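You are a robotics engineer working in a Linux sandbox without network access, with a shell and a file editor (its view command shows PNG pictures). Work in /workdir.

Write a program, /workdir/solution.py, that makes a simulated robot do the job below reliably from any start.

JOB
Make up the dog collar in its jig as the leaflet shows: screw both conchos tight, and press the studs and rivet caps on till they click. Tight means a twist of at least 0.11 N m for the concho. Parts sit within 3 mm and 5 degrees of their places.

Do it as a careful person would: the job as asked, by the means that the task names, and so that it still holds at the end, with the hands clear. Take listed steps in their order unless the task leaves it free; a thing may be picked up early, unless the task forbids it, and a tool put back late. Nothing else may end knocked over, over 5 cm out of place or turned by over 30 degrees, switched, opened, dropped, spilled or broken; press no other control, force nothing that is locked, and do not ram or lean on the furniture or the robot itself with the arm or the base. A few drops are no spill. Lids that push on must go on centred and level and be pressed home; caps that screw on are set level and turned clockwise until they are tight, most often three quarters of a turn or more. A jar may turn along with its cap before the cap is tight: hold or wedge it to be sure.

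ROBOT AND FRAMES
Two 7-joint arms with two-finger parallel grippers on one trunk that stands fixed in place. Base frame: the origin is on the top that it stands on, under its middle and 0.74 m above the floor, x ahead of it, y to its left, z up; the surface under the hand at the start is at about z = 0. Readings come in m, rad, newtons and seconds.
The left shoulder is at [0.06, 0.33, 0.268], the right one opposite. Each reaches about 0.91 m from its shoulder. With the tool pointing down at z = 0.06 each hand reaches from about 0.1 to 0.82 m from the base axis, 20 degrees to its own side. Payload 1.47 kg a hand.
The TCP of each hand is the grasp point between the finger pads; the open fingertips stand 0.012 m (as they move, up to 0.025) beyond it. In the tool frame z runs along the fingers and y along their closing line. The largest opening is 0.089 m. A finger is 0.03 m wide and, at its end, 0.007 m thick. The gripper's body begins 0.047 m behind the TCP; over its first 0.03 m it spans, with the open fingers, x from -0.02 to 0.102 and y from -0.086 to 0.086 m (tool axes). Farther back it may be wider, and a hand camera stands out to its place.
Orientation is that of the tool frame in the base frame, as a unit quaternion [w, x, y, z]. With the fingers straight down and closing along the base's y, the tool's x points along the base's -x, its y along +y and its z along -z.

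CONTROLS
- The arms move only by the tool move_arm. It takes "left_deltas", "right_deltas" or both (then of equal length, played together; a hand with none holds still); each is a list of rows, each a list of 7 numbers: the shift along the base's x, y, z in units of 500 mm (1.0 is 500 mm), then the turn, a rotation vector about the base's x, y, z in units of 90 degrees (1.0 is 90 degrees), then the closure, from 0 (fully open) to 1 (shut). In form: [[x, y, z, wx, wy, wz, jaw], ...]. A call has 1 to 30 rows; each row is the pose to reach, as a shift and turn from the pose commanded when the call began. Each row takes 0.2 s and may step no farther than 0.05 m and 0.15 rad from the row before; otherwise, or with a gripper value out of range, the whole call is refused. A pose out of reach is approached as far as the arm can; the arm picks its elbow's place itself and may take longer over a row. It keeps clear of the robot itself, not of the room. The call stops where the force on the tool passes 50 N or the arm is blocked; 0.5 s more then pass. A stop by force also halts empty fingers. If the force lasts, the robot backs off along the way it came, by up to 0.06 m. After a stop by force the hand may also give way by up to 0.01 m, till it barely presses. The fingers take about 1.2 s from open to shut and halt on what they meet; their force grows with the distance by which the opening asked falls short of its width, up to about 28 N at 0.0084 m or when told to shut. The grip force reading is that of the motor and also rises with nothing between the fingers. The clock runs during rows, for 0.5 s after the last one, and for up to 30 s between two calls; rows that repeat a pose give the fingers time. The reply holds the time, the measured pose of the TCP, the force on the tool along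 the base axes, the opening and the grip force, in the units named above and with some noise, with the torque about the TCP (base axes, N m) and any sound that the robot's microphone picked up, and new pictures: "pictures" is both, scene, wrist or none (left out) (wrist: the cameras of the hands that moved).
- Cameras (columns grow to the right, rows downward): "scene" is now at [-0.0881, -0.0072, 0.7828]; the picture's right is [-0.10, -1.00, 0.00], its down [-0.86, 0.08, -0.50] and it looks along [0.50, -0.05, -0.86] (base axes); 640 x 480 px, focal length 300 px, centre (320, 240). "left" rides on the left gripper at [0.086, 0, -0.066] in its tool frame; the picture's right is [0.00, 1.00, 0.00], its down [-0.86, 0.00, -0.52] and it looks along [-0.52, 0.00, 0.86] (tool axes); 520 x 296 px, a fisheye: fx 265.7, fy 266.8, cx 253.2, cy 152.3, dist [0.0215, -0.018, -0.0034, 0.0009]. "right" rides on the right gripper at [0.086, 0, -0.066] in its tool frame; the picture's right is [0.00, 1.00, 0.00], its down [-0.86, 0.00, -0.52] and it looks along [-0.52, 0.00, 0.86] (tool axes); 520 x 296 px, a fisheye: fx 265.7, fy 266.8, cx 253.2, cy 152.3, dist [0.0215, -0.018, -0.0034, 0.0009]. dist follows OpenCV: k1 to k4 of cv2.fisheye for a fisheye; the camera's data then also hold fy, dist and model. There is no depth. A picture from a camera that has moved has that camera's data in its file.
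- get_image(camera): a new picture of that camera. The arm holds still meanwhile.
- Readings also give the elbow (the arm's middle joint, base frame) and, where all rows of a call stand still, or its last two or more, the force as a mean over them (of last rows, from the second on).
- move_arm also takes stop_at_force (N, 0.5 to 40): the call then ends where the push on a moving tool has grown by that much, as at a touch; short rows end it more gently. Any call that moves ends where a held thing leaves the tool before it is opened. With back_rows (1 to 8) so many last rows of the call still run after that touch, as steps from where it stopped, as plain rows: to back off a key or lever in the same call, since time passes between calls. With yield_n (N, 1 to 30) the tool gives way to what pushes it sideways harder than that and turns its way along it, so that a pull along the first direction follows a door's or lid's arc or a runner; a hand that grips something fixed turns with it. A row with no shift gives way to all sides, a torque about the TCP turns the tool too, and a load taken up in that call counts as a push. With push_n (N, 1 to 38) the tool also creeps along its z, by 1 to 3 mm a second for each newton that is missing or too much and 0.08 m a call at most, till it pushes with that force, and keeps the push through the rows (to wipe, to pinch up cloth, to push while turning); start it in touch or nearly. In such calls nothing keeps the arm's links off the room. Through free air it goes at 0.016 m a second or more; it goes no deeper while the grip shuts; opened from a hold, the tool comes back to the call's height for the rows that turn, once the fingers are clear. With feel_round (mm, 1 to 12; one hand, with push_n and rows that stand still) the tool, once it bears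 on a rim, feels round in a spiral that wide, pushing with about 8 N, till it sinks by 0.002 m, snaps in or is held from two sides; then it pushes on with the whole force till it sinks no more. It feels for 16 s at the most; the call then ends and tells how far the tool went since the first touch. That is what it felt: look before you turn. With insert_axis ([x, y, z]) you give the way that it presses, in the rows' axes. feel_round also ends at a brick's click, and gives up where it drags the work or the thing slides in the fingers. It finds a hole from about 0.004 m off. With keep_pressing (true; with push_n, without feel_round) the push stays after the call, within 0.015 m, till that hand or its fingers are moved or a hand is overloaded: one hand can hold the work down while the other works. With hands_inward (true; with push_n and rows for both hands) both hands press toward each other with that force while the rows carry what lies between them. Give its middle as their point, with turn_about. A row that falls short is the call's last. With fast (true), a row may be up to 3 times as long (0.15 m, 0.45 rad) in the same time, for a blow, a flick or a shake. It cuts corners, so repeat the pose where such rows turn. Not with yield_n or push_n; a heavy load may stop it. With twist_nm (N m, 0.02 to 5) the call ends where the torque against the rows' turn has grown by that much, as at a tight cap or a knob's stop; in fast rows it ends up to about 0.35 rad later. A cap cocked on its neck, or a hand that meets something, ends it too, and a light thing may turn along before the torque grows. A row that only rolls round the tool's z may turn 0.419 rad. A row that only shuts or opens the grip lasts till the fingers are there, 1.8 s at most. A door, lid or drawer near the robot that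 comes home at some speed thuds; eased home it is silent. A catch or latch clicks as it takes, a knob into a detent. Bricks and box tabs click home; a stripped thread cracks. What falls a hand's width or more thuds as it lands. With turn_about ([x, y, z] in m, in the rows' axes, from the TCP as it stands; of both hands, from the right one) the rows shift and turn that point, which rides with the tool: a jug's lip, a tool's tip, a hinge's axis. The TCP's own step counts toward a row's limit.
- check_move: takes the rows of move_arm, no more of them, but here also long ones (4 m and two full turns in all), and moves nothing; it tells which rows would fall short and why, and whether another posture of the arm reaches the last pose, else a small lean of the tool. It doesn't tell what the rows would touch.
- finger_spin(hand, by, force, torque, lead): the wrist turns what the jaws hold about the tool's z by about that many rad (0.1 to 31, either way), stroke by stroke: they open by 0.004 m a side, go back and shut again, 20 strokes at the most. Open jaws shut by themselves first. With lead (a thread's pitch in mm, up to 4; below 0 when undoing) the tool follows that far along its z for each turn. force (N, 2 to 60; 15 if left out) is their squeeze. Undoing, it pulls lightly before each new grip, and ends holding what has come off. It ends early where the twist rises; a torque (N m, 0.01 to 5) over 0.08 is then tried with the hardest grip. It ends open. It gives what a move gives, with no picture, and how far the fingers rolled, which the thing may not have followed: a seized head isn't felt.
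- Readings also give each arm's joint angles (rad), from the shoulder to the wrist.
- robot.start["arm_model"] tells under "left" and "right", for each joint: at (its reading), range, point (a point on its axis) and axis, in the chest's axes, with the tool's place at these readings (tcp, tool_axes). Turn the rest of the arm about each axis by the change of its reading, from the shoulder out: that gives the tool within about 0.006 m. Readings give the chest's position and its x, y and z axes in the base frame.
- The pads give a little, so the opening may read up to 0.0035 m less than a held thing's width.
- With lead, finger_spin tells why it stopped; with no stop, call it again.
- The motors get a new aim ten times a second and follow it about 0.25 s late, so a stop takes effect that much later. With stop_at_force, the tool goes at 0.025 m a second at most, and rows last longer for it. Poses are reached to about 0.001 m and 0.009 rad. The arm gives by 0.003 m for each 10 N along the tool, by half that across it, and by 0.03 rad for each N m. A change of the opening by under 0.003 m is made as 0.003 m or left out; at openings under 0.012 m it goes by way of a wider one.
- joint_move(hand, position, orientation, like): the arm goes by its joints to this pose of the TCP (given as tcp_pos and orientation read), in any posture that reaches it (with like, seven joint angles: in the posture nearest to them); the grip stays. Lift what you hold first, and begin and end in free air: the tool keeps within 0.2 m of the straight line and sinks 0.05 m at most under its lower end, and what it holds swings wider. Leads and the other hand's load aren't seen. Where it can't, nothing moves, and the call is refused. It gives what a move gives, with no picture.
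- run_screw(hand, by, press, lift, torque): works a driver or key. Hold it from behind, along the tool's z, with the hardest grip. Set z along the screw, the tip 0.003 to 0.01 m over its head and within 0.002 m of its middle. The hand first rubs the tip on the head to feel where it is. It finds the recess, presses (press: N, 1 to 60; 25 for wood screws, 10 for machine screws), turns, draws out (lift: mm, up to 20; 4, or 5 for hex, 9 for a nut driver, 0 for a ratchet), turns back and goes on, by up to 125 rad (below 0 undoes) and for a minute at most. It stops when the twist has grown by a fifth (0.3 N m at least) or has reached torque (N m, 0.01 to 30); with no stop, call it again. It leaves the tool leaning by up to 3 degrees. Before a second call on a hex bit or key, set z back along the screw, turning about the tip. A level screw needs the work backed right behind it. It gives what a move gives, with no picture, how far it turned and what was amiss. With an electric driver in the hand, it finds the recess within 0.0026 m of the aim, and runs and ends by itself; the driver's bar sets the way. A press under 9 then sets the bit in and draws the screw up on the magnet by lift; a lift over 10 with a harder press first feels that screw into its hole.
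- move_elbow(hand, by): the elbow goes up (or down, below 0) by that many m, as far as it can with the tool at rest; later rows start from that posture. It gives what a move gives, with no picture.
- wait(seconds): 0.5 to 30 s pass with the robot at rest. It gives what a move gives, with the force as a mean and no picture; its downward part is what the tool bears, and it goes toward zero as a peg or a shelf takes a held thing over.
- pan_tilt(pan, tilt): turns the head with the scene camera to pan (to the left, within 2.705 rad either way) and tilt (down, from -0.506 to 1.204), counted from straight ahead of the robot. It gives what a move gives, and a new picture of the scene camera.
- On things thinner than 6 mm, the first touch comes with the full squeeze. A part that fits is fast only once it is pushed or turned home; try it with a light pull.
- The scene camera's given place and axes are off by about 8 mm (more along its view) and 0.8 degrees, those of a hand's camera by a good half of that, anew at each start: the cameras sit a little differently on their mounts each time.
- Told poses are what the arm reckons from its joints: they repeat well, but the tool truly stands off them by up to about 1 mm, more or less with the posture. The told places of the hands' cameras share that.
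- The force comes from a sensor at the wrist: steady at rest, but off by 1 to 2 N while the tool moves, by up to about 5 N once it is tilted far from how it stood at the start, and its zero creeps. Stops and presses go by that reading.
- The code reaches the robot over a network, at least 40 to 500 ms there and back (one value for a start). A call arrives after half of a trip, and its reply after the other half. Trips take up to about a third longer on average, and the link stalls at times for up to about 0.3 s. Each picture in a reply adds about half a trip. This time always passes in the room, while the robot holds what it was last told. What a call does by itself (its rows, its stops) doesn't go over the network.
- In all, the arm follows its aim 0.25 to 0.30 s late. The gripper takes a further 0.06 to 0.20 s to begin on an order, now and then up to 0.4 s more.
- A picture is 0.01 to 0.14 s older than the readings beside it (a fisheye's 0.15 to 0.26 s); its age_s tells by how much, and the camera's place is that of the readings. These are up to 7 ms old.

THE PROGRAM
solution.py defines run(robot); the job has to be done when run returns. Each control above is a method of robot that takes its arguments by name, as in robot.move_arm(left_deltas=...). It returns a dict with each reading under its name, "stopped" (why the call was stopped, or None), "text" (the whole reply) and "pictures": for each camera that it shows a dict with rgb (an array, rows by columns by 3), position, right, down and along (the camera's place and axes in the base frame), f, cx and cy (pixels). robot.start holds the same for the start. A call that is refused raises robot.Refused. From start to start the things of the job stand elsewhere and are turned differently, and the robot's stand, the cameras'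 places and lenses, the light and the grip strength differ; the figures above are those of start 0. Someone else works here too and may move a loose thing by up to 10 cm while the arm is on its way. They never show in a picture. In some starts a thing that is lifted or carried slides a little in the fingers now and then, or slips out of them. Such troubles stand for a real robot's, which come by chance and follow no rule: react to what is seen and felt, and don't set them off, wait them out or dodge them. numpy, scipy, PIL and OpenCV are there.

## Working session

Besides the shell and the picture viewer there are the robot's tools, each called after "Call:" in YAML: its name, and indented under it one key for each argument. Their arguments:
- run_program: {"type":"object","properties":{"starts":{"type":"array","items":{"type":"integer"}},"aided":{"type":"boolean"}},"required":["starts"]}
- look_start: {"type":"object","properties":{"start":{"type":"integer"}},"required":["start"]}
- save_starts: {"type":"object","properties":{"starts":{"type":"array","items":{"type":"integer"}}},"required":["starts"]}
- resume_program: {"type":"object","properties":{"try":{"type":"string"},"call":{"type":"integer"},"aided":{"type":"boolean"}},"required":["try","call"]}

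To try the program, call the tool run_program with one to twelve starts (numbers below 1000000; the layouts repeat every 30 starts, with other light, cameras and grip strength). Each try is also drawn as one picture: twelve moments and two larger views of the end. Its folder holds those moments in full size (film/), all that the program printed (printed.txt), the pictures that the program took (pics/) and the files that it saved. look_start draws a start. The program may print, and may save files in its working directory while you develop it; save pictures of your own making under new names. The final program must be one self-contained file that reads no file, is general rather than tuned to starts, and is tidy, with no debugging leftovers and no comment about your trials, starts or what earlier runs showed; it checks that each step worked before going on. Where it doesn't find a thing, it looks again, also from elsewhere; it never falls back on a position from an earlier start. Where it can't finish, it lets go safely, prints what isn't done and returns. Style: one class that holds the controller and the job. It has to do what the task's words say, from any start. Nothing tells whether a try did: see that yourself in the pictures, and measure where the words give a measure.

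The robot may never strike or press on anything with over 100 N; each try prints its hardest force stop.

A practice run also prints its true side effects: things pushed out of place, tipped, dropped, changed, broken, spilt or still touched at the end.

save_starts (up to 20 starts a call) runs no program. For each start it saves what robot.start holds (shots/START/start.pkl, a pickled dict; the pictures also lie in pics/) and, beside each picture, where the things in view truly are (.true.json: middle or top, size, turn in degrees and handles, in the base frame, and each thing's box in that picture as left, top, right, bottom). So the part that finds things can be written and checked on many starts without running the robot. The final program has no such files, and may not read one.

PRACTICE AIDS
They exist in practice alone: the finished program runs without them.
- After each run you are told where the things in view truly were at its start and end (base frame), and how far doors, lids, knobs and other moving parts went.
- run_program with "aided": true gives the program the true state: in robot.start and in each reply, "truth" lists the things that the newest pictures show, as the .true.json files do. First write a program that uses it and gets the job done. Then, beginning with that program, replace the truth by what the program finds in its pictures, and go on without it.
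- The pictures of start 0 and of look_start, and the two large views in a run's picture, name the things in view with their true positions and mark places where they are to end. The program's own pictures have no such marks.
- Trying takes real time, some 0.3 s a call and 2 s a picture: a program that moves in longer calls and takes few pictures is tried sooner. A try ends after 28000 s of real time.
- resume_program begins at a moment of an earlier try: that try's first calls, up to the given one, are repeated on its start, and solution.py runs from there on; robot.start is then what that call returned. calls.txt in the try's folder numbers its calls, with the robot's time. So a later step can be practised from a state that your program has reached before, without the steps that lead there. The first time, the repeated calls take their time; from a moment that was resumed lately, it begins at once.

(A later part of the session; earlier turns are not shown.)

Call:
run_program:
  starts: [7,18,19,21]
  aided: true

```text
start 7: the program did not end by itself; ended at 86 s after 42 calls; force stops 0; side effects: none; picture: runs/015_start7/film.png
truly, at the start (base frame, m): tan face strap middle [0.363, -0.105, 0.024], turned -90.0 degrees; brass collar plate middle [0.288, -0.03, 0.022], turned -90.0 degrees; red rosette middle [0.288, -0.205, 0.023], turned -90.0 degrees; red rosette middle [0.288, -0.265, 0.023], turned -90.0 degrees; lead ring tab middle [0.361, 0.157, 0.036], turned -90.0 degrees; rivet cap middle [0.405, 0.152, 0.006], turned 18.0 degrees; rivet cap middle [0.46, -0.213, 0.006], turned 75.0 degrees; concho middle [0.423, 0.042, 0.007], turned -137.0 degrees; concho middle [0.351, -0.392, 0.019], turned 37.0 degrees; cone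 stud middle [0.277, 0.241, 0.007], turned 159.0 degrees; cone stud middle [0.437, -0.159, 0.007], turned 39.0 degrees; cone stud middle [0.429, -0.069, 0.007], turned 159.0 degrees; cone stud middle [0.248, -0.452, 0.007], turned -179.0 degrees; cone stud middle [0.337, -0.453, 0.009], turned -97.0 degrees; cone stud middle [0.38, -0.334, 0.019], turned -155.0 degrees; collar leaflet middle [0.586, -0.009, 0.133], turned -89.0 degrees
truly, at the end (base frame, m): tan face strap middle [0.363, -0.105, 0.024], turned -90.0 degrees; brass collar plate middle [0.288, -0.03, 0.022], turned -90.0 degrees; red rosette middle [0.288, -0.205, 0.023], turned -90.0 degrees; red rosette middle [0.288, -0.265, 0.023], turned -90.0 degrees; lead ring tab middle [0.361, 0.157, 0.036], turned -90.0 degrees; rivet cap middle [0.405, 0.152, 0.006], turned 18.0 degrees; concho middle [0.423, 0.042, 0.007], turned -137.0 degrees; concho middle [0.351, -0.392, 0.019], turned 37.0 degrees; cone stud middle [0.277, 0.241, 0.007], turned 159.0 degrees; cone stud middle [0.248, -0.452, 0.007], turned -179.0 degrees; cone stud middle [0.337, -0.453, 0.009], turned -97.0 degrees; cone stud middle [0.38, -0.334, 0.019], turned -155.0 degrees; cream sewing spool middle [0.32, -0.53, 0.022], turned -90.0 degrees; red sewing spool middle [0.25, -0.53, 0.022], turned -90.0 degrees; spool washer middle [0.27, -0.608, 0.019], turned -90.0 degrees; spool pin middle [0.365, -0.687, 0.046], turned 90.0 degrees

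start 18: the program ran to its end; ended at 397 s after 186 calls; force stops 0; side effects: none; picture: runs/015_start18/film.png
truly, at the start (base frame, m): tan face strap middle [0.363, -0.055, 0.024], turned -90.0 degrees; brass collar plate middle [0.288, 0.02, 0.022], turned -90.0 degrees; red rosette middle [0.288, -0.155, 0.023], turned -90.0 degrees; red rosette middle [0.288, -0.215, 0.023], turned -90.0 degrees; lead ring tab middle [0.361, 0.207, 0.036], turned -90.0 degrees; rivet cap middle [0.439, 0.156, 0.006], turned 66.0 degrees; rivet cap middle [0.326, -0.101, 0.018], turned -84.0 degrees; concho middle [0.418, -0.132, 0.007], turned -46.0 degrees; concho middle [0.332, -0.317, 0.019], turned -166.0 degrees; cone stud middle [0.32, 0.239, 0.019], turned -18.0 degrees; cone stud middle [0.413, 0.084, 0.009], turned -8.0 degrees; cone stud middle [0.315, -0.045, 0.019], turned 160.0 degrees; cone stud middle [0.288, -0.27, 0.021], turned 90.0 degrees; cone stud middle [0.259, -0.279, 0.019], turned -15.0 degrees; cone stud middle [0.412, -0.272, 0.007], turned 142.0 degrees; collar leaflet middle [0.556, -0.001, 0.133], turned -90.0 degrees
truly, at the end (base frame, m): tan face strap middle [0.21, -0.043, 0.018], turned -90.0 degrees; brass collar plate middle [0.288, 0.02, 0.022], turned -90.0 degrees; red rosette middle [0.288, -0.155, 0.023], turned -90.0 degrees; red rosette middle [0.288, -0.215, 0.023], turned -90.0 degrees; lead ring tab middle [0.361, 0.207, 0.036], turned -90.0 degrees; rivet cap middle [0.326, -0.101, 0.018], turned -84.0 degrees; concho middle [0.418, -0.132, 0.007], turned -46.0 degrees; concho middle [0.332, -0.317, 0.019], turned -166.0 degrees; cone stud middle [0.21, -0.177, 0.029], turned 77.0 degrees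; cone stud middle [0.21, -0.209, 0.029], turned -107.0 degrees; cone stud middle [0.21, 0.091, 0.029], turned 121.0 degrees; cone stud middle [0.259, -0.279, 0.019], turned -15.0 degrees; cone stud middle [0.412, -0.272, 0.007], turned 142.0 degrees; clamp bolt middle [0.205, -0.624, 0.03], turned -36.0 degrees; red sewing spool middle [0.25, -0.48, 0.022], turned -90.0 degrees; blue sewing spool middle [0.18, -0.48, 0.022], turned -90.0 degrees
Setback: the stud on post 2 is not fast.
Not done: plate, tab, rosette, rosette, stud on post 1, concho on post 3, stud on post 4, cap on post 5, cap on post 6, stud on post 7, concho on post 8.

start 19: the program ran to its end; ended at 461 s after 218 calls; force stops 0; side effects: none; picture: runs/015_start19/film.png
truly, at the start (base frame, m): tan face strap middle [0.363, 0.045, 0.024], turned -90.0 degrees; brass collar plate middle [0.288, 0.12, 0.022], turned -90.0 degrees; red rosette middle [0.288, -0.055, 0.023], turned -90.0 degrees; red rosette middle [0.288, -0.115, 0.023], turned -90.0 degrees; lead ring tab middle [0.361, 0.307, 0.036], turned -90.0 degrees; rivet cap middle [0.428, 0.098, 0.006], turned 127.0 degrees; rivet cap middle [0.414, 0.134, 0.006], turned -1.0 degrees; concho middle [0.288, -0.001, 0.019], turned 90.0 degrees; concho middle [0.338, -0.185, 0.019], turned 7.0 degrees; cone stud middle [0.32, 0.312, 0.019], turned -73.0 degrees; cone stud middle [0.288, 0.29, 0.021], turned 90.0 degrees; cone stud middle [0.442, 0.222, 0.007], turned 96.0 degrees; cone stud middle [0.354, -0.296, 0.006], turned 100.0 degrees; cone stud middle [0.388, -0.229, 0.019], turned -14.0 degrees; cone stud middle [0.243, -0.275, 0.019], turned 58.0 degrees; collar leaflet middle [0.57, 0.047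, 0.133], turned -89.0 degrees
truly, at the end (base frame, m): tan face strap middle [0.21, 0.057, 0.018], turned -90.0 degrees; brass collar plate middle [0.288, 0.12, 0.022], turned -90.0 degrees; red rosette middle [0.288, -0.055, 0.023], turned -90.0 degrees; red rosette middle [0.288, -0.115, 0.023], turned -90.0 degrees; lead ring tab middle [0.361, 0.307, 0.036], turned -90.0 degrees; concho middle [0.288, -0.001, 0.019], turned 90.0 degrees; concho middle [0.338, -0.185, 0.019], turned 7.0 degrees; cone stud middle [0.21, -0.077, 0.029], turned 62.0 degrees; cone stud middle [0.21, 0.191, 0.029], turned 33.0 degrees; cone stud middle [0.354, -0.296, 0.006], turned 100.0 degrees; cone stud middle [0.21, -0.109, 0.029], turned 95.0 degrees; cone stud middle [0.245, -0.277, 0.019], turned -32.0 degrees; clamp bolt middle [0.205, -0.524, 0.03], turned -36.0 degrees; spool washer middle [0.27, -0.515, 0.019], turned -90.0 degrees; spool washer middle [0.27, -0.572, 0.019], turned -90.0 degrees; spool washer middle [0.27, -0.458, 0.019], turned -90.0 degrees
Setback: the stud on post 10 is not fast.
Setback: the stud on post 10 is not fast.
Not done: plate, tab, rosette, rosette, stud on post 1, concho on post 3, stud on post 4, cap on post 5, cap on post 6, stud on post 7, concho on post 8.

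start 21: the program did not end by itself; ended at 80 s after 42 calls; force stops 0; side effects: none; picture: runs/015_start21/film.png
truly, at the start (base frame, m): tan face strap middle [0.363, -0.105, 0.024], turned -90.0 degrees; brass collar plate middle [0.288, -0.03, 0.022], turned -90.0 degrees; red rosette middle [0.288, -0.205, 0.023], turned -90.0 degrees; red rosette middle [0.288, -0.265, 0.023], turned -90.0 degrees; lead ring tab middle [0.361, 0.157, 0.036], turned -90.0 degrees; rivet cap middle [0.307, 0.071, 0.018], turned 81.0 degrees; rivet cap middle [0.413, -0.176, 0.006], turned -94.0 degrees; concho middle [0.408, -0.257, 0.013], turned 90.0 degrees; concho middle [0.37, -0.404, 0.019], turned -34.0 degrees; cone stud middle [0.349, 0.245, 0.007], turned 133.0 degrees; cone stud middle [0.421, -0.116, 0.007], turned -48.0 degrees; cone stud middle [0.302, -0.088, 0.019], turned -102.0 degrees; cone stud middle [0.414, -0.411, 0.007], turned -46.0 degrees; cone stud middle [0.328, -0.381, 0.019], turned -68.0 degrees; cone stud middle [0.341, -0.338, 0.019], turned -99.0 degrees; collar leaflet middle [0.561, -0.137, 0.133], turned -96.0 degrees
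truly, at the end (base frame, m): tan face strap middle [0.363, -0.105, 0.024], turned -90.0 degrees; brass collar plate middle [0.288, -0.03, 0.022], turned -90.0 degrees; red rosette middle [0.288, -0.205, 0.023], turned -90.0 degrees; red rosette middle [0.288, -0.265, 0.023], turned -90.0 degrees; lead ring tab middle [0.361, 0.157, 0.036], turned -90.0 degrees; concho middle [0.408, -0.257, 0.013], turned 90.0 degrees; concho middle [0.37, -0.404, 0.019], turned -34.0 degrees; cone stud middle [0.349, 0.245, 0.007], turned 133.0 degrees; cone stud middle [0.414, -0.411, 0.007], turned -46.0 degrees; cone stud middle [0.328, -0.381, 0.019], turned -68.0 degrees; cone stud middle [0.341, -0.338, 0.019], turned -99.0 degrees; cream sewing spool middle [0.32, -0.53, 0.022], turned -90.0 degrees; red sewing spool middle [0.25, -0.53, 0.022], turned -90.0 degrees; spool washer middle [0.27, -0.608, 0.019], turned -90.0 degrees; spool pin middle [0.365, -0.687, 0.046], turned 90.0 degrees; spool washer middle [0.27, -0.665, 0.019], turned -90.0 degrees
```

```bash
cd /workdir; ls runs | tail -20; ls runs/015_start7; tail -20 runs/015_start7/log.txt | cut -c1-250; cat runs/015_start7/printed.txt | tail -20; tail -5 runs/015_start7/calls.txt; wc dev/core*.py; cat dev/wrap.py
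```

```text
012_start32
012_start33
012_start34
012_start37
012_start40
012_start42
012_start46
012_start47
012_start51
012_start57
012_start58
013_start33
013_start57
013_start59
014_start18
014_start9
015_start18
015_start19
015_start21
015_start7
calls.txt
core_used.txt
film
film.png
log.txt
pics
printed.txt
rec.pkl
solution.py
state_0000.pkl
== 0 t=0 cpu=0 survey
    mount q 1.23 [ 279.6 -104.4    0. ] [0. 0. 0.]
    mount q 1.29 [ 280.2 -104.9    0. ] [-0.1  0.   0. ]
    fit bright 18 q 0.98 moved [-3.2 -2.3  0. ] [-0.5  0.   0. ]
38 80.5 s move_arm
39 82.0 s joint_move
40 83.2 s move_arm
41 84.7 s joint_move
42 85.8 s move_arm
  1445   9242  76972 dev/core.py
   565   3793  28154 dev/core_a.py
   880   5449  48818 dev/core_b.py
  2890  18484 153944 total
"""dev only: runs core with a recorder, a log and saved states"""
import sys,os,pickle,time,traceback,shutil,json
import numpy as np, core
from core import *
np.set_printoptions(precision=1,suppress=True,linewidth=220)
KIND={'rivet cap':'cap','concho':'concho','cone stud':'stud'}
LOG=[None]; BAD=[0]
def log(*a): print(*a,file=LOG[0],flush=True)
class Rec:
    def __init__(s,r,n=0):
        s._r=r; s.start=r.start; s.Refused=r.Refused; s.f=open('rec.pkl','wb'); s.n=n; s.truth=r.start.get('truth') or []; s.last=r.start; s.forces=[]
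        s.dump('start',{},r.start)
    def dump(s,name,kw,o):
        o=dict(o)
        if 'pictures' in o: o['pictures']={c:{k:v for k,v in p.items() if k!='rgb'} for c,p in o['pictures'].items()}
        pickle.dump((s.n,name,kw,o),s.f); s.f.flush()
    def __getattr__(s,name):
        fn=getattr(s._r,name)
        def call(**kw):
            s.n+=1
            try: o=fn(**kw)
            except s.Refused as e:
                s.dump(name,kw,{'refused':str(e)}); log('   REFUSED',s.n,name,e); raise
            if o.get('truth') and o.get('pictures'): s.truth=o['truth']
            s.last=o; s.dump(name,kw,o); s.forces.append(o[('left' if 'left_deltas' in kw else 'right')+'_wrist_force'])
            odd=[l for l in o['text'].split('\n') if not l.startswith(('time','left_','right_','left joints','right joints','chest','head','truth','picture'))]
            if odd and ((o['stopped'] and 'as much as' not in o['text']) or ('heard' in o['text'] and 'heard: snap' not in o['text']) or 'reach' in o['text'] or name=='finger_spin'):
                h=kw.get('hand') or ('left' if 'left_deltas' in kw else 'right')
                log('   .',s.n,name,np.array(o[h+'_tcp_pos'])*1000,o[h+'_wrist_force'],' | '.join(odd)[:230])
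            return o
        return call
def show(x):
    if hasattr(x,'axis') and hasattr(x,'centre') and hasattr(x,'kind'):
        return f'<{x.kind} {x.centre} tilt {np.degrees(np.arccos(np.clip(x.axis[2],-1,1))):.0f} az {np.degrees(np.arctan2(x.axis[1],x.axis[0])):.0f} q {getattr(x,"quality",0):.2f} d {getattr(x,"doubt",0):.2f}>'
    return getattr(x,'name','')
def pose6(p): return f'{p[:3]} {np.degrees(p[3:])}'
class Dev(CollarMaker):
    resumed=False
    def truth_of(s,thing):
        T=s.robot.truth
        if hasattr(thing,'kind'): c=thing.centre; T=[t for t in T if t['name'] in KIND]
        else: c=thing.pose[:3]; T=[t for t in T if thing.name in t['name']]
        if not T: return ''
        t=min(T,key=lambda t:apart(np.array(t['centre'])*1000,c))
        return f"TRUE {KIND.get(t['name'],'')} {np.array(t['centre'])*1000} tilt {t['tilt']} yaw {t['yaw']} err {c-np.array(t['centre'])*1000}"
    def persist(s,step,*things,goes=6):
        if s.resumed and (not things or things[0].done): return True
        if things and CFG.get('only') and things[0].name not in CFG['only']: return True
        def st(*a):
            with open(f'state_{s.robot.n:04d}.pkl','wb') as f: pickle.dump({k:v for k,v in s.__dict__.items() if k not in('robot','state','faults')},f)
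            log(f'== {s.robot.n} t={s.state["time"]:.0f} cpu={time.process_time():.0f}',step.__name__,*map(show,a))
            if s.state['time']>CFG.get('time',2600) or BAD[0]>CFG.get('bad',10): log('!! DEV ABORT'); print('DEV ABORT'); raise SystemExit
            try: return step(*a)
            except s.faults as e:
                BAD[0]+=1
                log('!! SETBACK',s.robot.n,*[f.name for f in traceback.extract_tb(e.__traceback__)][1:],e); raise
        r=super().persist(st,*things,goes=goes)
        if not r: log('!! GAVE UP',*map(show,things))
        if things and things[0].name==CFG.get('until'): raise SystemExit
        return r
    def survey(s):
        r=super().survey(); log(' board',pose6(s.board),'leaflet',pose6(s.leaflet),'mounts',*[np.r_[m[:3],np.degrees(m[3:])] for m in s.mounts.values()])
        for p in s.parts+s.spools: log('  ',show(p))
        return r
    def examine(s,part):
        p=super().examine(part); log(' examined',s.robot.n,show(p),s.truth_of(p)); return p
    def find_flat(s,f):
        r=super().find_flat(f); log(' found',s.robot.n,f.name,pose6(f.pose),s.truth_of(f),'seat',s.on_board(f.seat)[:3]); return r
    def register(s,v):
        b=s.board.copy(); super().register(v); log(' register',s.robot.n,pose6(s.board),'change',pose6(s.board-b))
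    def close_on(s,p,a,w):
        try: super().close_on(p,a,w)
        finally: log(' closed',s.robot.n,s.hand,'aim',p,'at',s.pose()[0],'x',np.round(a[:,0],2).tolist(),f'width {s.width():.1f} for {w:.1f}')
    def feel_onto(s,p,a,above,entered):
        n=s.robot.n; r=super().feel_onto(p,a,above,entered); log(' felt',s.robot.n,r,'calls',s.robot.n-n,'aim',p,'at',s.pose()[0],f'entered<{entered:.1f}','grip',s.grip and s.grip.centre); return r
    def let_go(s):
        g=s.grip; p,a=s.pose(); super().let_go(); log(' let go',s.robot.n,'at',p,f'lean {np.degrees(np.arcsin(a[2,0])):.0f}',show(g.thing),'F',s.state[s.hand+'_wrist_force'])
    def take_part(s,part,post):
        super().take_part(part,post); g=s.grip; log(' holds',g.centre,np.round(g.axis,2).tolist(),'direct',g.direct,f'margin {g.margin}')
    def press(s,post):
        c=s.clicked; s.robot.forces=[]; r=super().press(post); log(' pressed',s.robot.n,r,'covered',post.covered,'early'*c,*[np.array(f) for f in s.robot.forces if f[2]>3]); return r
CFG=json.load(open('/workdir/dev/cfg.json'))
def spy(name):
    f=getattr(core,name)
    def g(*a,**k):
        r=f(*a,**k); 
        if name=='fit_drawings': log('    fit',*[m.tone for m in a[0]],len(a[1]),f'q {r[1]:.2f}','moved',pose6(r[0]-a[2]))
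        if name=='fit_mount': log(f'    mount q {r[2]:.2f}',pose6(r[1]))
        return r
    setattr(core,name,g)
def run(robot):
    LOG[0]=open('log.txt','w'); shutil.copy('/workdir/dev/core.py','core_used.txt'); spy('fit_drawings'); spy('fit_mount')
    if CFG.get('state'):
        m=Dev.__new__(Dev); m.__dict__.update(pickle.load(open(CFG['state'],'rb'))); m.robot=Rec(robot,int(CFG['state'][-8:-4])); m.state=robot.start; m.resumed=True; m.faults=(RuntimeError,robot.Refused)
    else: m=Dev(Rec(robot))
    try: m.run()
    except SystemExit: pass
    except Exception: log(traceback.format_exc()); print(traceback.format_exc()[-600:])
    log('END',m.robot.n,m.state['time'],time.process_time())
```

```bash
cd /workdir; cat dev/core_a.py
```

```text
"""Makes up the dog collar in its jig. Lengths are in millimetres, angles in radians."""
from types import SimpleNamespace

import cv2
import numpy as np
from scipy.spatial.transform import Rotation

# The robot

HANDS = ('left', 'right')
UP = np.array([0.0, 0.0, 1.0])
FULL_OPENING = 89.0
JOINT_STIFFNESS = 1.15e6
TIME_ALLOWED = 6000
JOINT_MARGINS = (0.1, 0.1, 0.1, 0.02, 0.1, 0.1, 0.1)
PARKED = (-0.88, -0.82, 0.0, 2.64, 0.0, 1.32)
CAMERA_OFFSET = np.array([0.0, -39.4, -101.6])
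CAMERA_AXES = np.array([[0, 1, 0], [-0.8559, 0, -0.5172], [-0.5172, 0, 0.8559]]).T

# The jig, in the frame of its board: the buckle lies toward +y.

BOARD_SIZE = (117.5, 329.5)
BOARD_TOP = 12.0
STRAP_TOP = 20.0
COLLAR = (-70.0, 12.0)
# From the buckle on: place along the strap, letter on the leaflet, height of the tip.
POSTS = [(166, 'C', 29.0), (134, 'D', 25.3), (96, 'B', 28.0), (58, 'D', 25.3), (24, 'A', 27.5),
         (-24, 'A', 27.5), (-58, 'D', 25.3), (-96, 'B', 28.0), (-134, 'D', 25.3), (-166, 'D', 25.3)]
# By letter: what goes on the post, and the thickness of what lies under it on the strap.
FASTENERS = {'A': ('cap', 2), 'B': ('concho', 3), 'C': ('stud', 4), 'D': ('stud', 0)}
TIGHT = 0.15
# Wooden blocks and rests: x, y, half length, half width, top.
BLOCKS = [(x, y, 4, 14, 16) for x in (-93.5, -46.5) for y in (-213, 12, 217)]
RESTS = [(83, -115, 23, 5, 22), (83, 115, 23, 5, 22), (8, 58, 16, 3, 21), (8, 92, 16, 3, 21)]
# Whatever else stands on the board, in the form that clearance() takes.
FIXTURES = [(0, 0, 0, *BOARD_SIZE, 0, BOARD_TOP), (-70, 2, 0, 19, 300, 0, 16.5), (-70, 260, 0, 25, 32, 0, 23),
            (8, -100, 0, 0, 0, 7, 24), (8, -160, 0, 0, 0, 7, 24), (80.5, 262, 0, 7, 16, 0, 21)]
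# Room left for the tools and boxes that stand farther along the bench.
BENCH_ENDS = [(0, side * (start + 300), 0, 600, 300, 0, top)
              for side in (-1, 1) for start, top in ((475, 45), (600, 120))]

# Rings of the turned things, bore first: height from the middle, radius, weight as a crease, weight as a spot.
PROFILES = {
    'stud': [(-9, 3, 0, 1), (-9, 6.8, 0.7, 0), (-2.5, 6.8, 0.4, 0), (-1, 6.8, 0, 0), (9, 1.4, 0, 2)],
    'cap': [(-6, 3, 0, 1.5), (-6, 6.3, 0.7, 0), (0.5, 6.3, 0.3, 0), (2.5, 6.1, 0, 0), (4.6, 4.4, 0, 0),
            (5.9, 1.6, 0, 0)],
    'concho': [(-7, 3.2, 0, 1.5), (-7, 12.5, 0.7, 0), (1.7, 12.5, 0.7, 0), (3.8, 6.6, 1, 0), (6.6, 3, 0, 0)],
    'spool': [(-22, 18.5, 0, 0), (22, 18.5, 1, 0), (22, 7, 1, 0)]}
# Tilts in degrees at which they rest on a flat top, and at which they may lean on something.
RESTING_TILTS = {'stud': (0, 90, 119), 'cap': (0, 89), 'concho': (0, 90, 164, 180), 'spool': (0,)}
LEANING_TILTS = {'stud': (45, 150), 'cap': (45, 135, 180), 'concho': (33, 60, 130), 'spool': ()}
# Leans of the hand at which a part may be set down.
LEANS = np.radians(np.arange(-20, 69, 4))
# Offsets along the tool's x and y at which a hole is felt for.
SEARCH = [(0, 0), (1.1, 0), (-1.1, 0), (0, 1.1), (0, -1.1), (2.2, 0), (-2.2, 0),
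          (1.2, 1.2), (-1.2, 1.2), (-1.2, -1.2), (1.2, -1.2)]

# Colours as log ratios of red and of blue to green, with their spread.
TINTS = {'board': [(-0.35, 0.3, 0.25)], 'paper': [(0.06, -0.08, 0.1)], 'strap': [(0.43, -0.62, 0.16)],
         'plate': [(0.25, -1.1, 0.4)], 'rosette': [(0.88, -0.12, 0.3)], 'tab': [(0.27, -0.16, 0.14)],
         'cap': [(0.25, -1.05, 0.3)], 'stud': [(0.04, -0.05, 0.13)], 'concho': [(0.04, -0.05, 0.13), (-0.85, -0.05, 0.25)]}
# Mixes of red, green and blue in which a thing outshines what lies around it.
TONES = {'bright': (1, 0, 0), 'dark': (0, -0.5, -0.5), 'red': (1, -1, 0), 'yellow': (-0.6, 1.3, -0.7)}


# Geometry. A pose is (x, y, z, yaw, roll, pitch); most functions take stacks of their arguments.

def rotation(vector):
    return Rotation.from_rotvec(vector).as_matrix()


def unit(vectors):
    return vectors / (np.linalg.norm(vectors, axis=-1, keepdims=True) + 1e-9)


def tilted(tilt, yaw):
    return np.stack(np.broadcast_arrays(np.sin(tilt) * np.cos(yaw), np.sin(tilt) * np.sin(yaw), np.cos(tilt)), -1)


def at_height(point, z):
    return np.array([point[0], point[1], z], float)


def apart(one, other):
    """Distance in plan."""
    return np.linalg.norm(np.asarray(one)[..., :2] - np.asarray(other)[..., :2], axis=-1)


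def lattice(*ranges):
    return np.stack(np.meshgrid(*ranges, indexing='ij'), -1).reshape(-1, len(ranges)).astype(float)


def frame(poses):
    return Rotation.from_euler('ZXY', np.asarray(poses)[..., 3:]).as_matrix()


def placed(points, poses):
    poses = np.asarray(poses, float)
    moved = np.reshape(points, (-1, 3)) @ frame(poses).swapaxes(-1, -2) + poses[..., None, :3]
    return moved.reshape(poses.shape[:-1] + np.shape(points))


def placed_prisms(prisms, pose):
    prisms = np.array(prisms, float)
    middles = placed(prisms[:, [0, 1, 6]], pose)
    return np.c_[middles[:, :2], prisms[:, 2] + pose[3], prisms[:, 3:6], middles[:, 2]]


def tool_axes(heading, lean=0.0):
    """Fingers down with the camera side toward heading; a lean raises that side."""
    return (rotation(np.multiply.outer(heading, UP)) @ np.diag([1.0, -1.0, -1.0])
            @ rotation(np.multiply.outer(lean, [0.0, 1.0, 0.0])))


def fingertip(opening):
    """How far the fingertips stand beyond the TCP."""
    return np.sqrt(55.0 ** 2 - (opening / 2 - 8.5) ** 2) - 29.6


def hand_shape(openings):
    """Balls (x, y, z, radius) in the tool frame that cover the hand."""
    across = np.linspace(-15, 15, 7)
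    finger = np.vstack([lattice(across, [0, 3.7, 7.5], [0], [0]), lattice(across, [0, 12], [-14], [0]),
                        lattice([-10, 0, 10], [6, 20], [-42], [9]), lattice([-10, 10], [32], [-74, -94], [14])])
    body = np.vstack([lattice([-10, 10], [-40, -20, 20, 40], [-52, -72], [14]),
                      lattice([35, 55, 75, 92], [-18, 0, 18], [-57, -77], [16]),
                      lattice([0], [0], [-110, -140, -170, -200, -230], [52])])
    finger = finger + np.stack(np.broadcast_arrays(0, openings / 2, fingertip(openings), 0), -1)[..., None, :]
    return np.concatenate([finger, finger * [1, -1, 1, 1], np.broadcast_to(body, finger.shape[:-2] + body.shape)], -2)


def beside(points, prism):
    """Distance in plan from an upright prism (x, y, yaw, half length, half width, rounding, top); inside below 0."""
    x, y, yaw, length, width, radius, _ = prism
    dx, dy = points[..., 0] - x, points[..., 1] - y
    along = np.abs(dx * np.cos(yaw) + dy * np.sin(yaw)) - length
    across = np.abs(dy * np.cos(yaw) - dx * np.sin(yaw)) - width
    return np.hypot(np.maximum(along, 0), np.maximum(across, 0)) + np.minimum(np.maximum(along, across), 0) - radius


def clearance(points, radii, prisms):
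    """Least gap, up to 40, between balls (..., n, 3) and prisms.

    Heights are known better than places, so a gap under a bare point counts sixfold.
    """
    gaps = np.full(points.shape[:-1], 40.0) + radii
    scale = np.where(np.asarray(radii) > 0, 1.0, 6.0)
    low, high = points.reshape(-1, 3).min(0), points.reshape(-1, 3).max(0)
    for prism in prisms:
        if beside((low + high) / 2, prism) < apart(low, high) / 2 + 40 + np.max(radii):
            above = np.maximum(points[..., 2] - prism[6], 0) * scale
            gaps = np.minimum(gaps, np.hypot(np.maximum(beside(points, prism), 0), above))
    return (gaps - radii).min(-1)


def hand_gap(positions, axes, openings, prisms):
    shape = hand_shape(openings).astype(np.float32)
    points = np.asarray(positions)[:, None] + shape[..., :3] @ np.asarray(axes).swapaxes(-1, -2)
    return clearance(points.astype(np.float32), shape[..., 3], np.float32(prisms))


def extent(kind, axes, toward):
    """How far a turned thing reaches from its middle in a direction."""
    height, radius, _, _ = np.array(PROFILES[kind], float).T
    cos = np.sum(axes * toward, -1)[..., None]
    return np.max(height * cos + radius * np.sqrt(np.maximum(1 - cos ** 2, 0)), -1)


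def footprint(part):
    """The prism round a turned thing."""
    yaw = np.arctan2(part.axis[1], part.axis[0])
    ahead, left, behind, top = extent(part.kind, part.axis, tilted(np.pi / 2 * np.array([1, 1, 1, 0]),
                                                                   yaw + np.pi / 2 * np.arange(4)))
    rounding = min(ahead, left) * part.axis[2] ** 4
    return (*(part.centre + tilted(np.pi / 2, yaw) * (ahead - behind) / 2)[:2], yaw,
            (ahead + behind) / 2 - rounding, left - rounding, rounding, part.centre[2] + top)


def landing(kind, centres, axes, widths, leans):
    """The TCP's height at which a part, given in the tool frame, is let go at a lean, and how badly it lands.

    Best it lands upright; on its side it is half way there.
    """
    down = tilted(leans, np.pi)
    lowest = np.sum(centres * down, -1) + extent(kind, axes, down)
    corner = 15 * np.abs(np.sin(leans)) + fingertip(widths) * np.cos(leans) + 0.7
    tilt = np.degrees(np.arccos(np.clip(-np.sum(axes * down, -1), -1, 1)))
    cost = np.minimum(0.04 * tilt + 0.5 * np.maximum(tilt - 25, 0), 12 + 0.3 * np.abs(tilt - 90))
    return np.maximum(lowest, corner), cost + 2 * np.maximum(corner - lowest, 0) + 0.5 * np.abs(leans)


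def grounds(point, prisms):
    """Heights of the tops that a thing near a point may rest on."""
    inside = np.array([beside(np.asarray(point), prism) for prism in prisms])
    tops = prisms[:, 6]
    return np.unique(tops[(inside < 8) & (tops < 27) & (tops >= tops[inside < -14].max())])


# Outlines: short segments (n, 2, 3) that keep the thing on their left.

def polyline(corners, z, step):
    runs = [np.linspace(a, b, int(np.ceil(apart(a, b) / step)) + 1) for a, b in zip(corners, corners[1:])]
    return np.insert(np.vstack([np.stack([run[:-1], run[1:]], 1) for run in runs]), 2, z, axis=2)


def rectangle(x, y, half_x, half_y, z, step=5.0):
    return polyline(np.array([[1, 1], [-1, 1], [-1, -1], [1, -1], [1, 1]]) * [half_x, half_y] + [x, y], z, step)


def circle(y, radius, count):
    """Round a disc, or with a negative count round a hole."""
    angles = np.linspace(0, 2 * np.pi, abs(count) + 1) * np.sign(count)
    return polyline(np.c_[np.cos(angles), np.sin(angles)] * radius / np.cos(np.pi / count) + [0, y], 0, 2 * radius)


def drawing(tone, rim, skirt, holes=()):
    """A flat thing's edges; where its side shows, the rim appears lower by the skirt."""
    segments = np.vstack([rim, *(circle(y, 2.8, -8) for y in holes)])
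    return SimpleNamespace(tone=tone, rim=rim, segments=segments, skirt=skirt * (np.arange(len(segments)) < len(rim)))


def joined(*models):
    """One drawing from pairs of a drawing and its place."""
    return SimpleNamespace(tone=models[0][0].tone, skirt=np.concatenate([model.skirt for model, _ in models]),
                           segments=np.vstack([model.segments + place for model, place in models]))


def wood():
    return drawing('bright', np.vstack([rectangle(*block, 4) for block in BLOCKS + RESTS]), 2)


def leaflet_card():
    """The lower edges of the leaflet, from the middle of its foot."""
    return drawing('bright', polyline(np.array([[170, 210], [0, 210], [0, -210], [170, -210]]), 0, 20), 0)


def make_flat(name, post):
    """A flat part that goes over the posts, with its places on the board (of its top) and the ways to grip it.

    A grip is the heading of the hand, the width, and the place of the pads along the part.
    """
    x, y = COLLAR
    quarter, eighths = np.pi / 2, np.arange(8) * np.pi / 4
    if name == 'strap':
        flat = SimpleNamespace(
            look=drawing('bright', rectangle(0, 0, 16.5, 200, 0, 10), 1.7, [place for place, _, _ in POSTS]),
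            thickness=3.5, rack=(83, 0, 25.5), seat=(x, y, STRAP_TOP), turns=(0, np.pi),
            prisms=[(0, 0, 0, 16.5, 200, 0, 0)], grips=lattice([quarter, -quarter], [33], [0, -25, 25, -50, 50]))
    elif name == 'plate':
        flat = SimpleNamespace(
            look=drawing('yellow', rectangle(0, 0, 11, 36.3, 0), 1, (-24, 24)),
            thickness=2, rack=(8, 75, 23), seat=(x, y, STRAP_TOP + 2), turns=(0, np.pi),
            prisms=[(0, 0, 0, 11, 36.3, 0, 0)],
            grips=np.vstack([lattice([0, np.pi], [72.6], [0]), lattice([quarter, -quarter], [22], [0])]))
    elif name == 'rosette':
        flat = SimpleNamespace(
            look=drawing('red', circle(0, 17.5, 24), 2.5, [0]),
            thickness=3, rack=(8, -100 if post > 0 else -160, 24), seat=(x, y + post, STRAP_TOP + 3), turns=eighths,
            prisms=[(0, 0, 0, 0, 0, 18, 0)], grips=lattice(eighths, [35.5], [0]))
    else:
        flat = SimpleNamespace(
            look=drawing('dark', polyline(np.array([[-11, 10], [-11, -20], [11, -20], [11, 10]]), 0, 3), 4),
            thickness=4, rack=(80.5, 262, 25), seat=(x, y + post + 10, STRAP_TOP + 4), turns=[0],
            prisms=[(0, 0, 0, 11, 20, 0, 0), (0, 15, 0, 14, 3, 0, 26)], grips=lattice([quarter, -quarter], [22], [-14]))
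    flat.name, flat.pose, flat.done = name, None, False
    return flat


def contour(kind, centres, axes, eye, count):
    """Segments and weights of the outline, and of the bright spots, that turned things show to an eye."""
    height, radius, crease, spot = np.array(PROFILES[kind], float).T
    outward = unit(np.c_[np.r_[-1, -np.diff(radius), 1], np.r_[0, np.diff(height), 0]])
    sight = unit(eye - centres)
    cos = np.sum(sight * axes, -1)[:, None]
    sin = np.sqrt(np.maximum(1 - cos ** 2, 1e-9))
    near = (sight - cos * axes) / sin
    frames = np.stack([near, np.cross(axes, near), axes], 1)
    rings = np.vstack([circle(0, size, count) + level * UP for level, size in zip(height, radius)])
    bearings = (np.arange(count) + 0.5) * 2 * np.pi / count
    facing = np.clip(0.5 + 6 * ((cos * outward[:, 0])[..., None]
                                + (sin * outward[:, 1])[..., None] * np.cos(bearings)), 0, 1)
    below, above = facing[:, :-1], facing[:, 1:]
    shown = np.abs(below - above) + below * above * crease[:, None]
    spots = np.where(height[:, None] < 0, below, above) * spot[:, None] * np.abs(cos[..., None])
    grazing = -cos * outward[1:-1, 0] / (sin * outward[1:-1, 1] + 1e-6)
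    turn = np.arccos(np.clip(grazing, -1, 1))[..., None, None, None] * np.array([1, -1])[:, None, None]
    shares = np.array([[0, 1], [1, 2], [2, 3]]) / 3
    r, h = (value[:-1, None, None, None] + np.diff(value)[:, None, None, None] * shares for value in (radius, height))
    limbs = np.stack(np.broadcast_arrays(r * np.cos(turn), r * np.sin(turn), h), -1).reshape(len(cos), -1, 2, 3)
    local = np.concatenate([np.broadcast_to(rings, (len(cos), *rings.shape)), limbs], 1)
    steps = local[:, :, 1] - local[:, :, 0]
    lengths = np.hypot(steps[..., 1], steps[..., 0] * cos - steps[..., 2] * sin)
    weights = np.c_[shown.reshape(len(cos), -1), np.repeat(np.abs(grazing) < 1, 6, 1)] * lengths
    segments = (local.reshape(len(cos), -1, 3) @ frames + centres[:, None]).reshape(local.shape)
    marked = np.flatnonzero(np.repeat(spot, count))
    return (segments, weights), (segments[:, marked], spots.reshape(len(cos), -1)[:, marked] * lengths[:, marked])


# Pictures. Pixels are complex numbers: column + i * row.

def make_view(picture):
    left, _, right = np.linalg.svd(np.array([picture['right'], picture['down'], picture['along']]).T)
    return SimpleNamespace(
        rgb=picture['rgb'].astype(np.float32), clear=np.ones(picture['rgb'].shape[:2], np.float32), cache={},
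        origin=np.array(picture['position']) * 1000, axes=left @ right,
        fx=picture['f'], fy=picture.get('fy', picture['f']), cx=picture['cx'], cy=picture['cy'],
        dist=np.float32([*picture['dist'][::-1], 1]) if 'dist' in picture else None)


def hand_view(picture, tcp, opening, mount):
    view = make_view(picture)
    view.tcp, view.tool, view.opening = tcp, view.axes @ CAMERA_AXES.T, opening
    return aim_view(view, mount)


def aim_view(view, mount):
    """Place a hand's view by the error of its camera's mount, and blank out the fingers."""
    told = view.tool @ CAMERA_AXES
    view.origin, view.axes = view.tcp + told @ (CAMERA_OFFSET + mount[:3]), told @ rotation(mount[3:])
    end, half = fingertip(view.opening), view.opening / 2
    finger = np.vstack([lattice([-16, 16], [half - 1.4, half + 9.4], [end + 1.4]),
                        lattice([-16, 16], [half - 1.4, half + 24], [end - 42])])
    view.clear[:] = 0
    view.clear[1:-1, 1:-1] = 1
    for side in (1, -1):
        blank(view, view.tcp + (finger * [1, side, 1]) @ view.tool.T)
    return view


def blank(view, points):
    """Leave out of a view what lies behind a thing with these corners."""
    pixels = project(view, points)
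    cv2.fillConvexPoly(view.clear, cv2.convexHull(np.c_[pixels.real, pixels.imag].round().astype(np.int32)), 0)
    view.cache = {}


def project(view, points):
    x, y, z = np.moveaxis(((points - view.origin) @ view.axes).astype(np.float32), -1, 0)
    radius = np.hypot(x, y) + 1e-6
    angle = np.arctan2(radius, z)
    if view.dist is None:
        bent = np.tan(np.minimum(angle, 1.5))
    else:
        bent = angle * np.polyval(view.dist, np.minimum(angle * angle, 2.5))
    return (x * bent / radius * view.fx + view.cx) + 1j * (y * bent / radius * view.fy + view.cy)


def sample(image, pixels):
    """The image at these pixels; zero outside it."""
    pixels = np.asarray(pixels, np.complex64)
    flat = np.resize(pixels, (-(-pixels.size // 1024), 1024))
    values = cv2.remap(image, flat.view(np.float32).reshape(-1, 1024, 2), None, cv2.INTER_LINEAR)
    return values.reshape(-1, *image.shape[2:])[:pixels.size].reshape(pixels.shape + image.shape[2:])


def smooth(image, blur):
    return cv2.GaussianBlur(image, (0, 0), blur)


def likeness(view, tint):
    """From 0 to 1: how close a view's colours are to a tint."""
    if tint not in view.cache:
        rgb = smooth(view.rgb, 0.7)
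        ratios = np.log((rgb[..., [0, 2]] + 2) / (rgb[..., [1]] + 2))
        alike = np.max([np.exp(-np.sum((ratios - np.float32([red, blue])) ** 2, -1) / (2 * spread ** 2))
                        for red, blue, spread in TINTS[tint]], 0)
        view.cache[tint] = alike * np.clip(rgb.max(-1) / 25 - 1, 0, 1) * view.clear
    return view.cache[tint]


def edges(view, tone, blur):
    """Edges at twice the picture's size, evened out in contrast, with the clear area as third plane.

    With a tone they are its gradient; without one, colour edges of either sign, their angle doubled.
    """
    if (tone, blur) not in view.cache:
        rgb = cv2.resize(view.rgb, None, fx=2, fy=2, interpolation=cv2.INTER_CUBIC).clip(0)
        mixes = [TONES[tone]] if tone else [(0.33, 0.33, 0.33), (1, -1, 0), (0, 1, -1)]
        planes = smooth(rgb @ np.float32(mixes).T, 2 * blur)
        slope = (cv2.Sobel(planes, -1, 1, 0) + 1j * cv2.Sobel(planes, -1, 0, 1)) * (blur + 0.6) / 4
        if not tone:
            slope = np.sum(slope ** 2, -1)
            slope /= np.sqrt(np.abs(slope)) + 1e-6
        level = np.sqrt(smooth(np.abs(slope) ** 2, 4 + 2 * blur)) + 1 + 0.02 * smooth(rgb[..., 1], 8)
        clear = cv2.resize(view.clear, None, fx=2, fy=2)
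        slope *= clear / level
        view.cache[tone, blur] = np.dstack([slope.real, slope.imag, clear])
    return view.cache[tone, blur]


def match(view, segments, weights, tone, blur):
    """How much edge a view shows along segments (..., n, 2, 3), and how much of them it can see."""
    ends = project(view, segments)
    along = ends[..., 1] - ends[..., 0]
    across = -1j * along / (np.abs(along) + 1e-6)
    across = across if tone else across ** 2
    found = sample(edges(view, tone, blur), ends.sum(-1) + 0.5 + 0.5j)
    response = found[..., 0] * across.real + found[..., 1] * across.imag
    return np.array([np.sum(weights * response, -1), np.sum(weights * found[..., 2], -1)])


def cover(view, outline, poses, tint, depth):
    """How much more of a tint lies in a band inside an outline than in one outside it."""
    inward = np.cross(UP, unit(outline[:, 1] - outline[:, 0])) * depth
    bands = outline.mean(1) + np.array([1, 0.35, -0.35, -1])[:, None, None] * inward
    return sample(likeness(view, tint), project(view, placed(bands, poses))).mean(-1) @ [0.5, 0.5, -0.5, -0.5]


def in_sight(view, points, prisms):
    """Which points show in a view, with nothing in front of them."""
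    rays = points[:, None] + unit(view.origin - points)[:, None] * np.array([0, 8, 16, 25, 35, 50, 80, 130])[:, None]
    return (sample(view.clear, project(view, points)) > 0.9) & (clearance(rays, 0, prisms) > 1)


# Fitting

def scan(score, candidates):
    return np.concatenate([score(batch) for batch in np.array_split(candidates, 1 + len(candidates) // 1000)])


def climb(score, start, spread, rounds=12, count=120):
    """The parameters near start that score best, by a cross-entropy search."""
    random = np.random.default_rng(0)
    middle, shape = np.array(start, float), np.diag(spread)
    weights = np.log(count // 5 + 0.5) - np.log(np.arange(count // 5) + 1)
    weights /= weights.sum()
    for _ in range(rounds):
        steps = random.standard_normal((count, len(shape))) @ shape
        best = steps[np.argsort(-score(middle + steps))[:len(weights)]]
        middle += weights @ best
        shape = np.linalg.qr(np.vstack([0.3 * shape, np.sqrt(weights)[:, None] * best]), 'r')
    return middle


def as_seen(model, pose, view):
    """A drawing's segments as a view sees them near a pose, and their weights."""
    eye = (view.origin - pose[:3]) @ frame(pose)
    sight = eye - model.segments.mean(1)
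    side_shows = np.sum(np.cross(model.segments[:, 1] - model.segments[:, 0], UP) * sight, 1) > 0
    weights = np.minimum(180 / np.linalg.norm(sight, axis=1), 1) ** 2
    return model.segments - (side_shows * model.skirt)[:, None, None] * UP, weights


def fit_drawings(models, views, guess, spread):
    """The pose, about a spread off a guess at most, that fits drawings to views, and how well they fit."""
    seen = [(view, model.tone, *as_seen(model, guess, view)) for view in views for model in models]
    spread = np.array(spread, float)

    def tally(poses, blur):
        return sum(match(view, placed(segments, poses), weights, tone, blur) for view, tone, segments, weights in seen)

    def score(poses, blur):
        return tally(poses, blur)[0] - 0.5 * np.sum(((poses - guess) / (spread + 1e-9)) ** 2, 1)

    pose = climb(lambda poses: score(poses, 1.5), guess, spread, 10, 200)
    pose = climb(lambda poses: score(poses, 0.5), pose, spread / 4, 12)
    found, visible = tally(pose[None], 0.5)[:, 0]
    return pose, found / (visible + 2)


def fit_mount(model, views, board):
    """The error of a hand camera's mount, and the board's pose, from views of the racked board.

    The first four views differ by a turn of the wrist alone.
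    """
    shifts = []
    steps = np.arange(-42, 43, 2.0)
    candidates = lattice(steps, steps, [-12, -8, -4, 0, 4, 8, 12], [0], [0], [0])
    for view in views[:4]:
        segments, weights = as_seen(model, board, view)
        near = weights > 0.45

        def score(changes):
            return match(view, placed(segments[near], board + changes), 1.0, model.tone, 1.5)[0]

        shifts.append(climb(score, candidates[np.argmax(scan(score, candidates))], [2, 2, 3, 0.015, 0, 0], 8))
    shifts = np.array(shifts)
    system = np.vstack([np.c_[-view.axes, np.eye(3)[:, :2]] for view in views[:4]])
    offsets = np.linalg.lstsq(system, shifts[:, :3].ravel(), rcond=None)[0]
    board = board + [*offsets[3:], 0, np.median(shifts[:, 3]), 0, 0]
    seen = [(view, *as_seen(model, board, view)) for view in views]
    moves = np.eye(6)[[0, 1, 3]]

    def tally(errors, blur):
        total = 0
        for view, segments, _ in seen:
            points = placed(segments, board + errors[:, 6:] @ moves)
            local = ((points - view.origin) @ view.axes).reshape(len(errors), -1, 3) - errors[:, None, :3]
            points = (local @ rotation(errors[:, 3:6]) @ view.axes.T + view.origin).reshape(points.shape)
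            total = total + match(view, points, 1.0, model.tone, blur)
        return total

    spread = np.array([1.5, 1.5, 1.5, 0.01, 0.01, 0.01, 1.5, 1.5, 0.005])
    best = climb(lambda errors: tally(errors, 1.5)[0], np.r_[offsets[:3], np.zeros(6)], spread, 20)
    best = climb(lambda errors: tally(errors, 0.5)[0], best, spread / 3, 25)
    found, visible = tally(best[None], 0.5)[:, 0]
    return best[:6], board + best[6:] @ moves, found / (visible + 2)


def part_match(kind, views, poses, blur, count=16):
    """Score and quality of a turned thing at poses (middle, axis)."""
    total = 0
    for view in views:
        outline, spots = contour(kind, poses[:, :3], unit(poses[:, 3:]), view.origin, count)
        total = total + match(view, *outline, None, blur)
        if spots[1].size:
            total = total + match(view, *spots, 'bright', blur)
    found, visible = total
    return (found - 0.25 * visible) / len(views), found / (visible + 5)


def fit_part(kind, views, guess, reach, floors, trials=5):
    """The turned thing of a kind that best fits the views near a guess, resting on one of the floors."""
    resting = np.radians(RESTING_TILTS[kind])
    axes = np.vstack([tilted(tilt, np.linspace(0, 2 * np.pi, 1 + int(18 * np.sin(tilt)), endpoint=False))
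                      for tilt in np.r_[resting, np.radians(LEANING_TILTS[kind])]])
    steps = np.arange(-reach, reach + 1, 2.0)
    grid = lattice(guess[0] + steps, guess[1] + steps, floors, np.arange(len(axes)))
    axes = axes[grid[:, 3].astype(int)]
    starts = np.c_[grid[:, :2], grid[:, 2] + extent(kind, axes, -UP), axes]

    def score(poses, blur, count=16):
        axis = unit(poses[:, 3:])
        afloat = np.abs((poses[:, 2] - extent(kind, axis, -UP))[:, None] - floors).min(1)
        leaning = np.abs(np.arccos(axis[:, 2:]) - resting).min(1)
        return (part_match(kind, views, poses, blur, count)[0] - 2 * np.maximum(afloat - 0.5, 0) ** 2
                - 4 * np.minimum(leaning / 0.15, 1) - 20 * (np.linalg.norm(poses[:, 3:], axis=1) - 1) ** 2)

    scores, found = scan(lambda poses: score(poses, 1.0, 10), starts), []
    for _ in range(trials):
        start = starts[np.argmax(scores)]
        scores[(axes @ start[3:] > 0.85) & (np.linalg.norm(starts[:, :3] - start[:3], axis=1) < 5)] = -np.inf
        found.append(climb(lambda poses: score(poses, 0.6), start, [1, 1, 0.5, 0.1, 0.1, 0.06], 7, 50))
    found = np.array(found)
    scores = score(found, 0.4)
    best = climb(lambda poses: score(poses, 0.4), found[np.argmax(scores)], [0.3, 0.3, 0.3, 0.04, 0.04, 0.04], 7, 80)
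    rival = np.max(scores[unit(found[:, 3:]) @ unit(best[3:]) < 0.85], initial=0)
    part = SimpleNamespace(kind=kind, centre=best[:3], axis=unit(best[3:]), score=scores.max(),
                           doubt=rival / max(scores.max(), 1))
    part.quality = part_match(kind, views, best[None], 0.4)[1][0] * (filling(part, views) if kind in TINTS else 1)
    heights = floors + extent(kind, part.axis, -UP)
    part.centre = at_height(part.centre, heights[np.argmin(np.abs(heights - part.centre[2]))])
    return part


def filling(part, views):
    """How much of a turned part's body shows its colour."""
    height, radius, _, _ = np.array(PROFILES[part.kind], float).T
    levels = np.linspace(height[0] + 1, height[-1] - 2, 5)
    body = np.vstack([circle(0, 0.8 * np.interp(level, height, radius), 12)[:, 0] + level * UP for level in levels])
    body = part.centre + Rotation.align_vectors([part.axis], [UP])[0].apply(body)
    found, visible = np.sum([[sample(plane, project(view, body)).sum() for plane in (likeness(view, part.kind), view.clear)]
                             for view in views], 0)
    return found / (visible + 1)


def peaks(strength, least, spacing):
    return (strength == cv2.dilate(strength, np.ones((spacing, spacing)))) & (strength > least)


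def find_rough(score, xs, ys, yaws, z=0.0, pitch=0.0):
    """The best pose in a range, and its score."""
    poses = lattice(xs, ys, [z], yaws, [0], [pitch])
    pose = climb(score, poses[np.argmax(scan(score, poses))], [4, 4, 0, 0.02, 0, 0])
    return pose, score(pose[None])[0]
```

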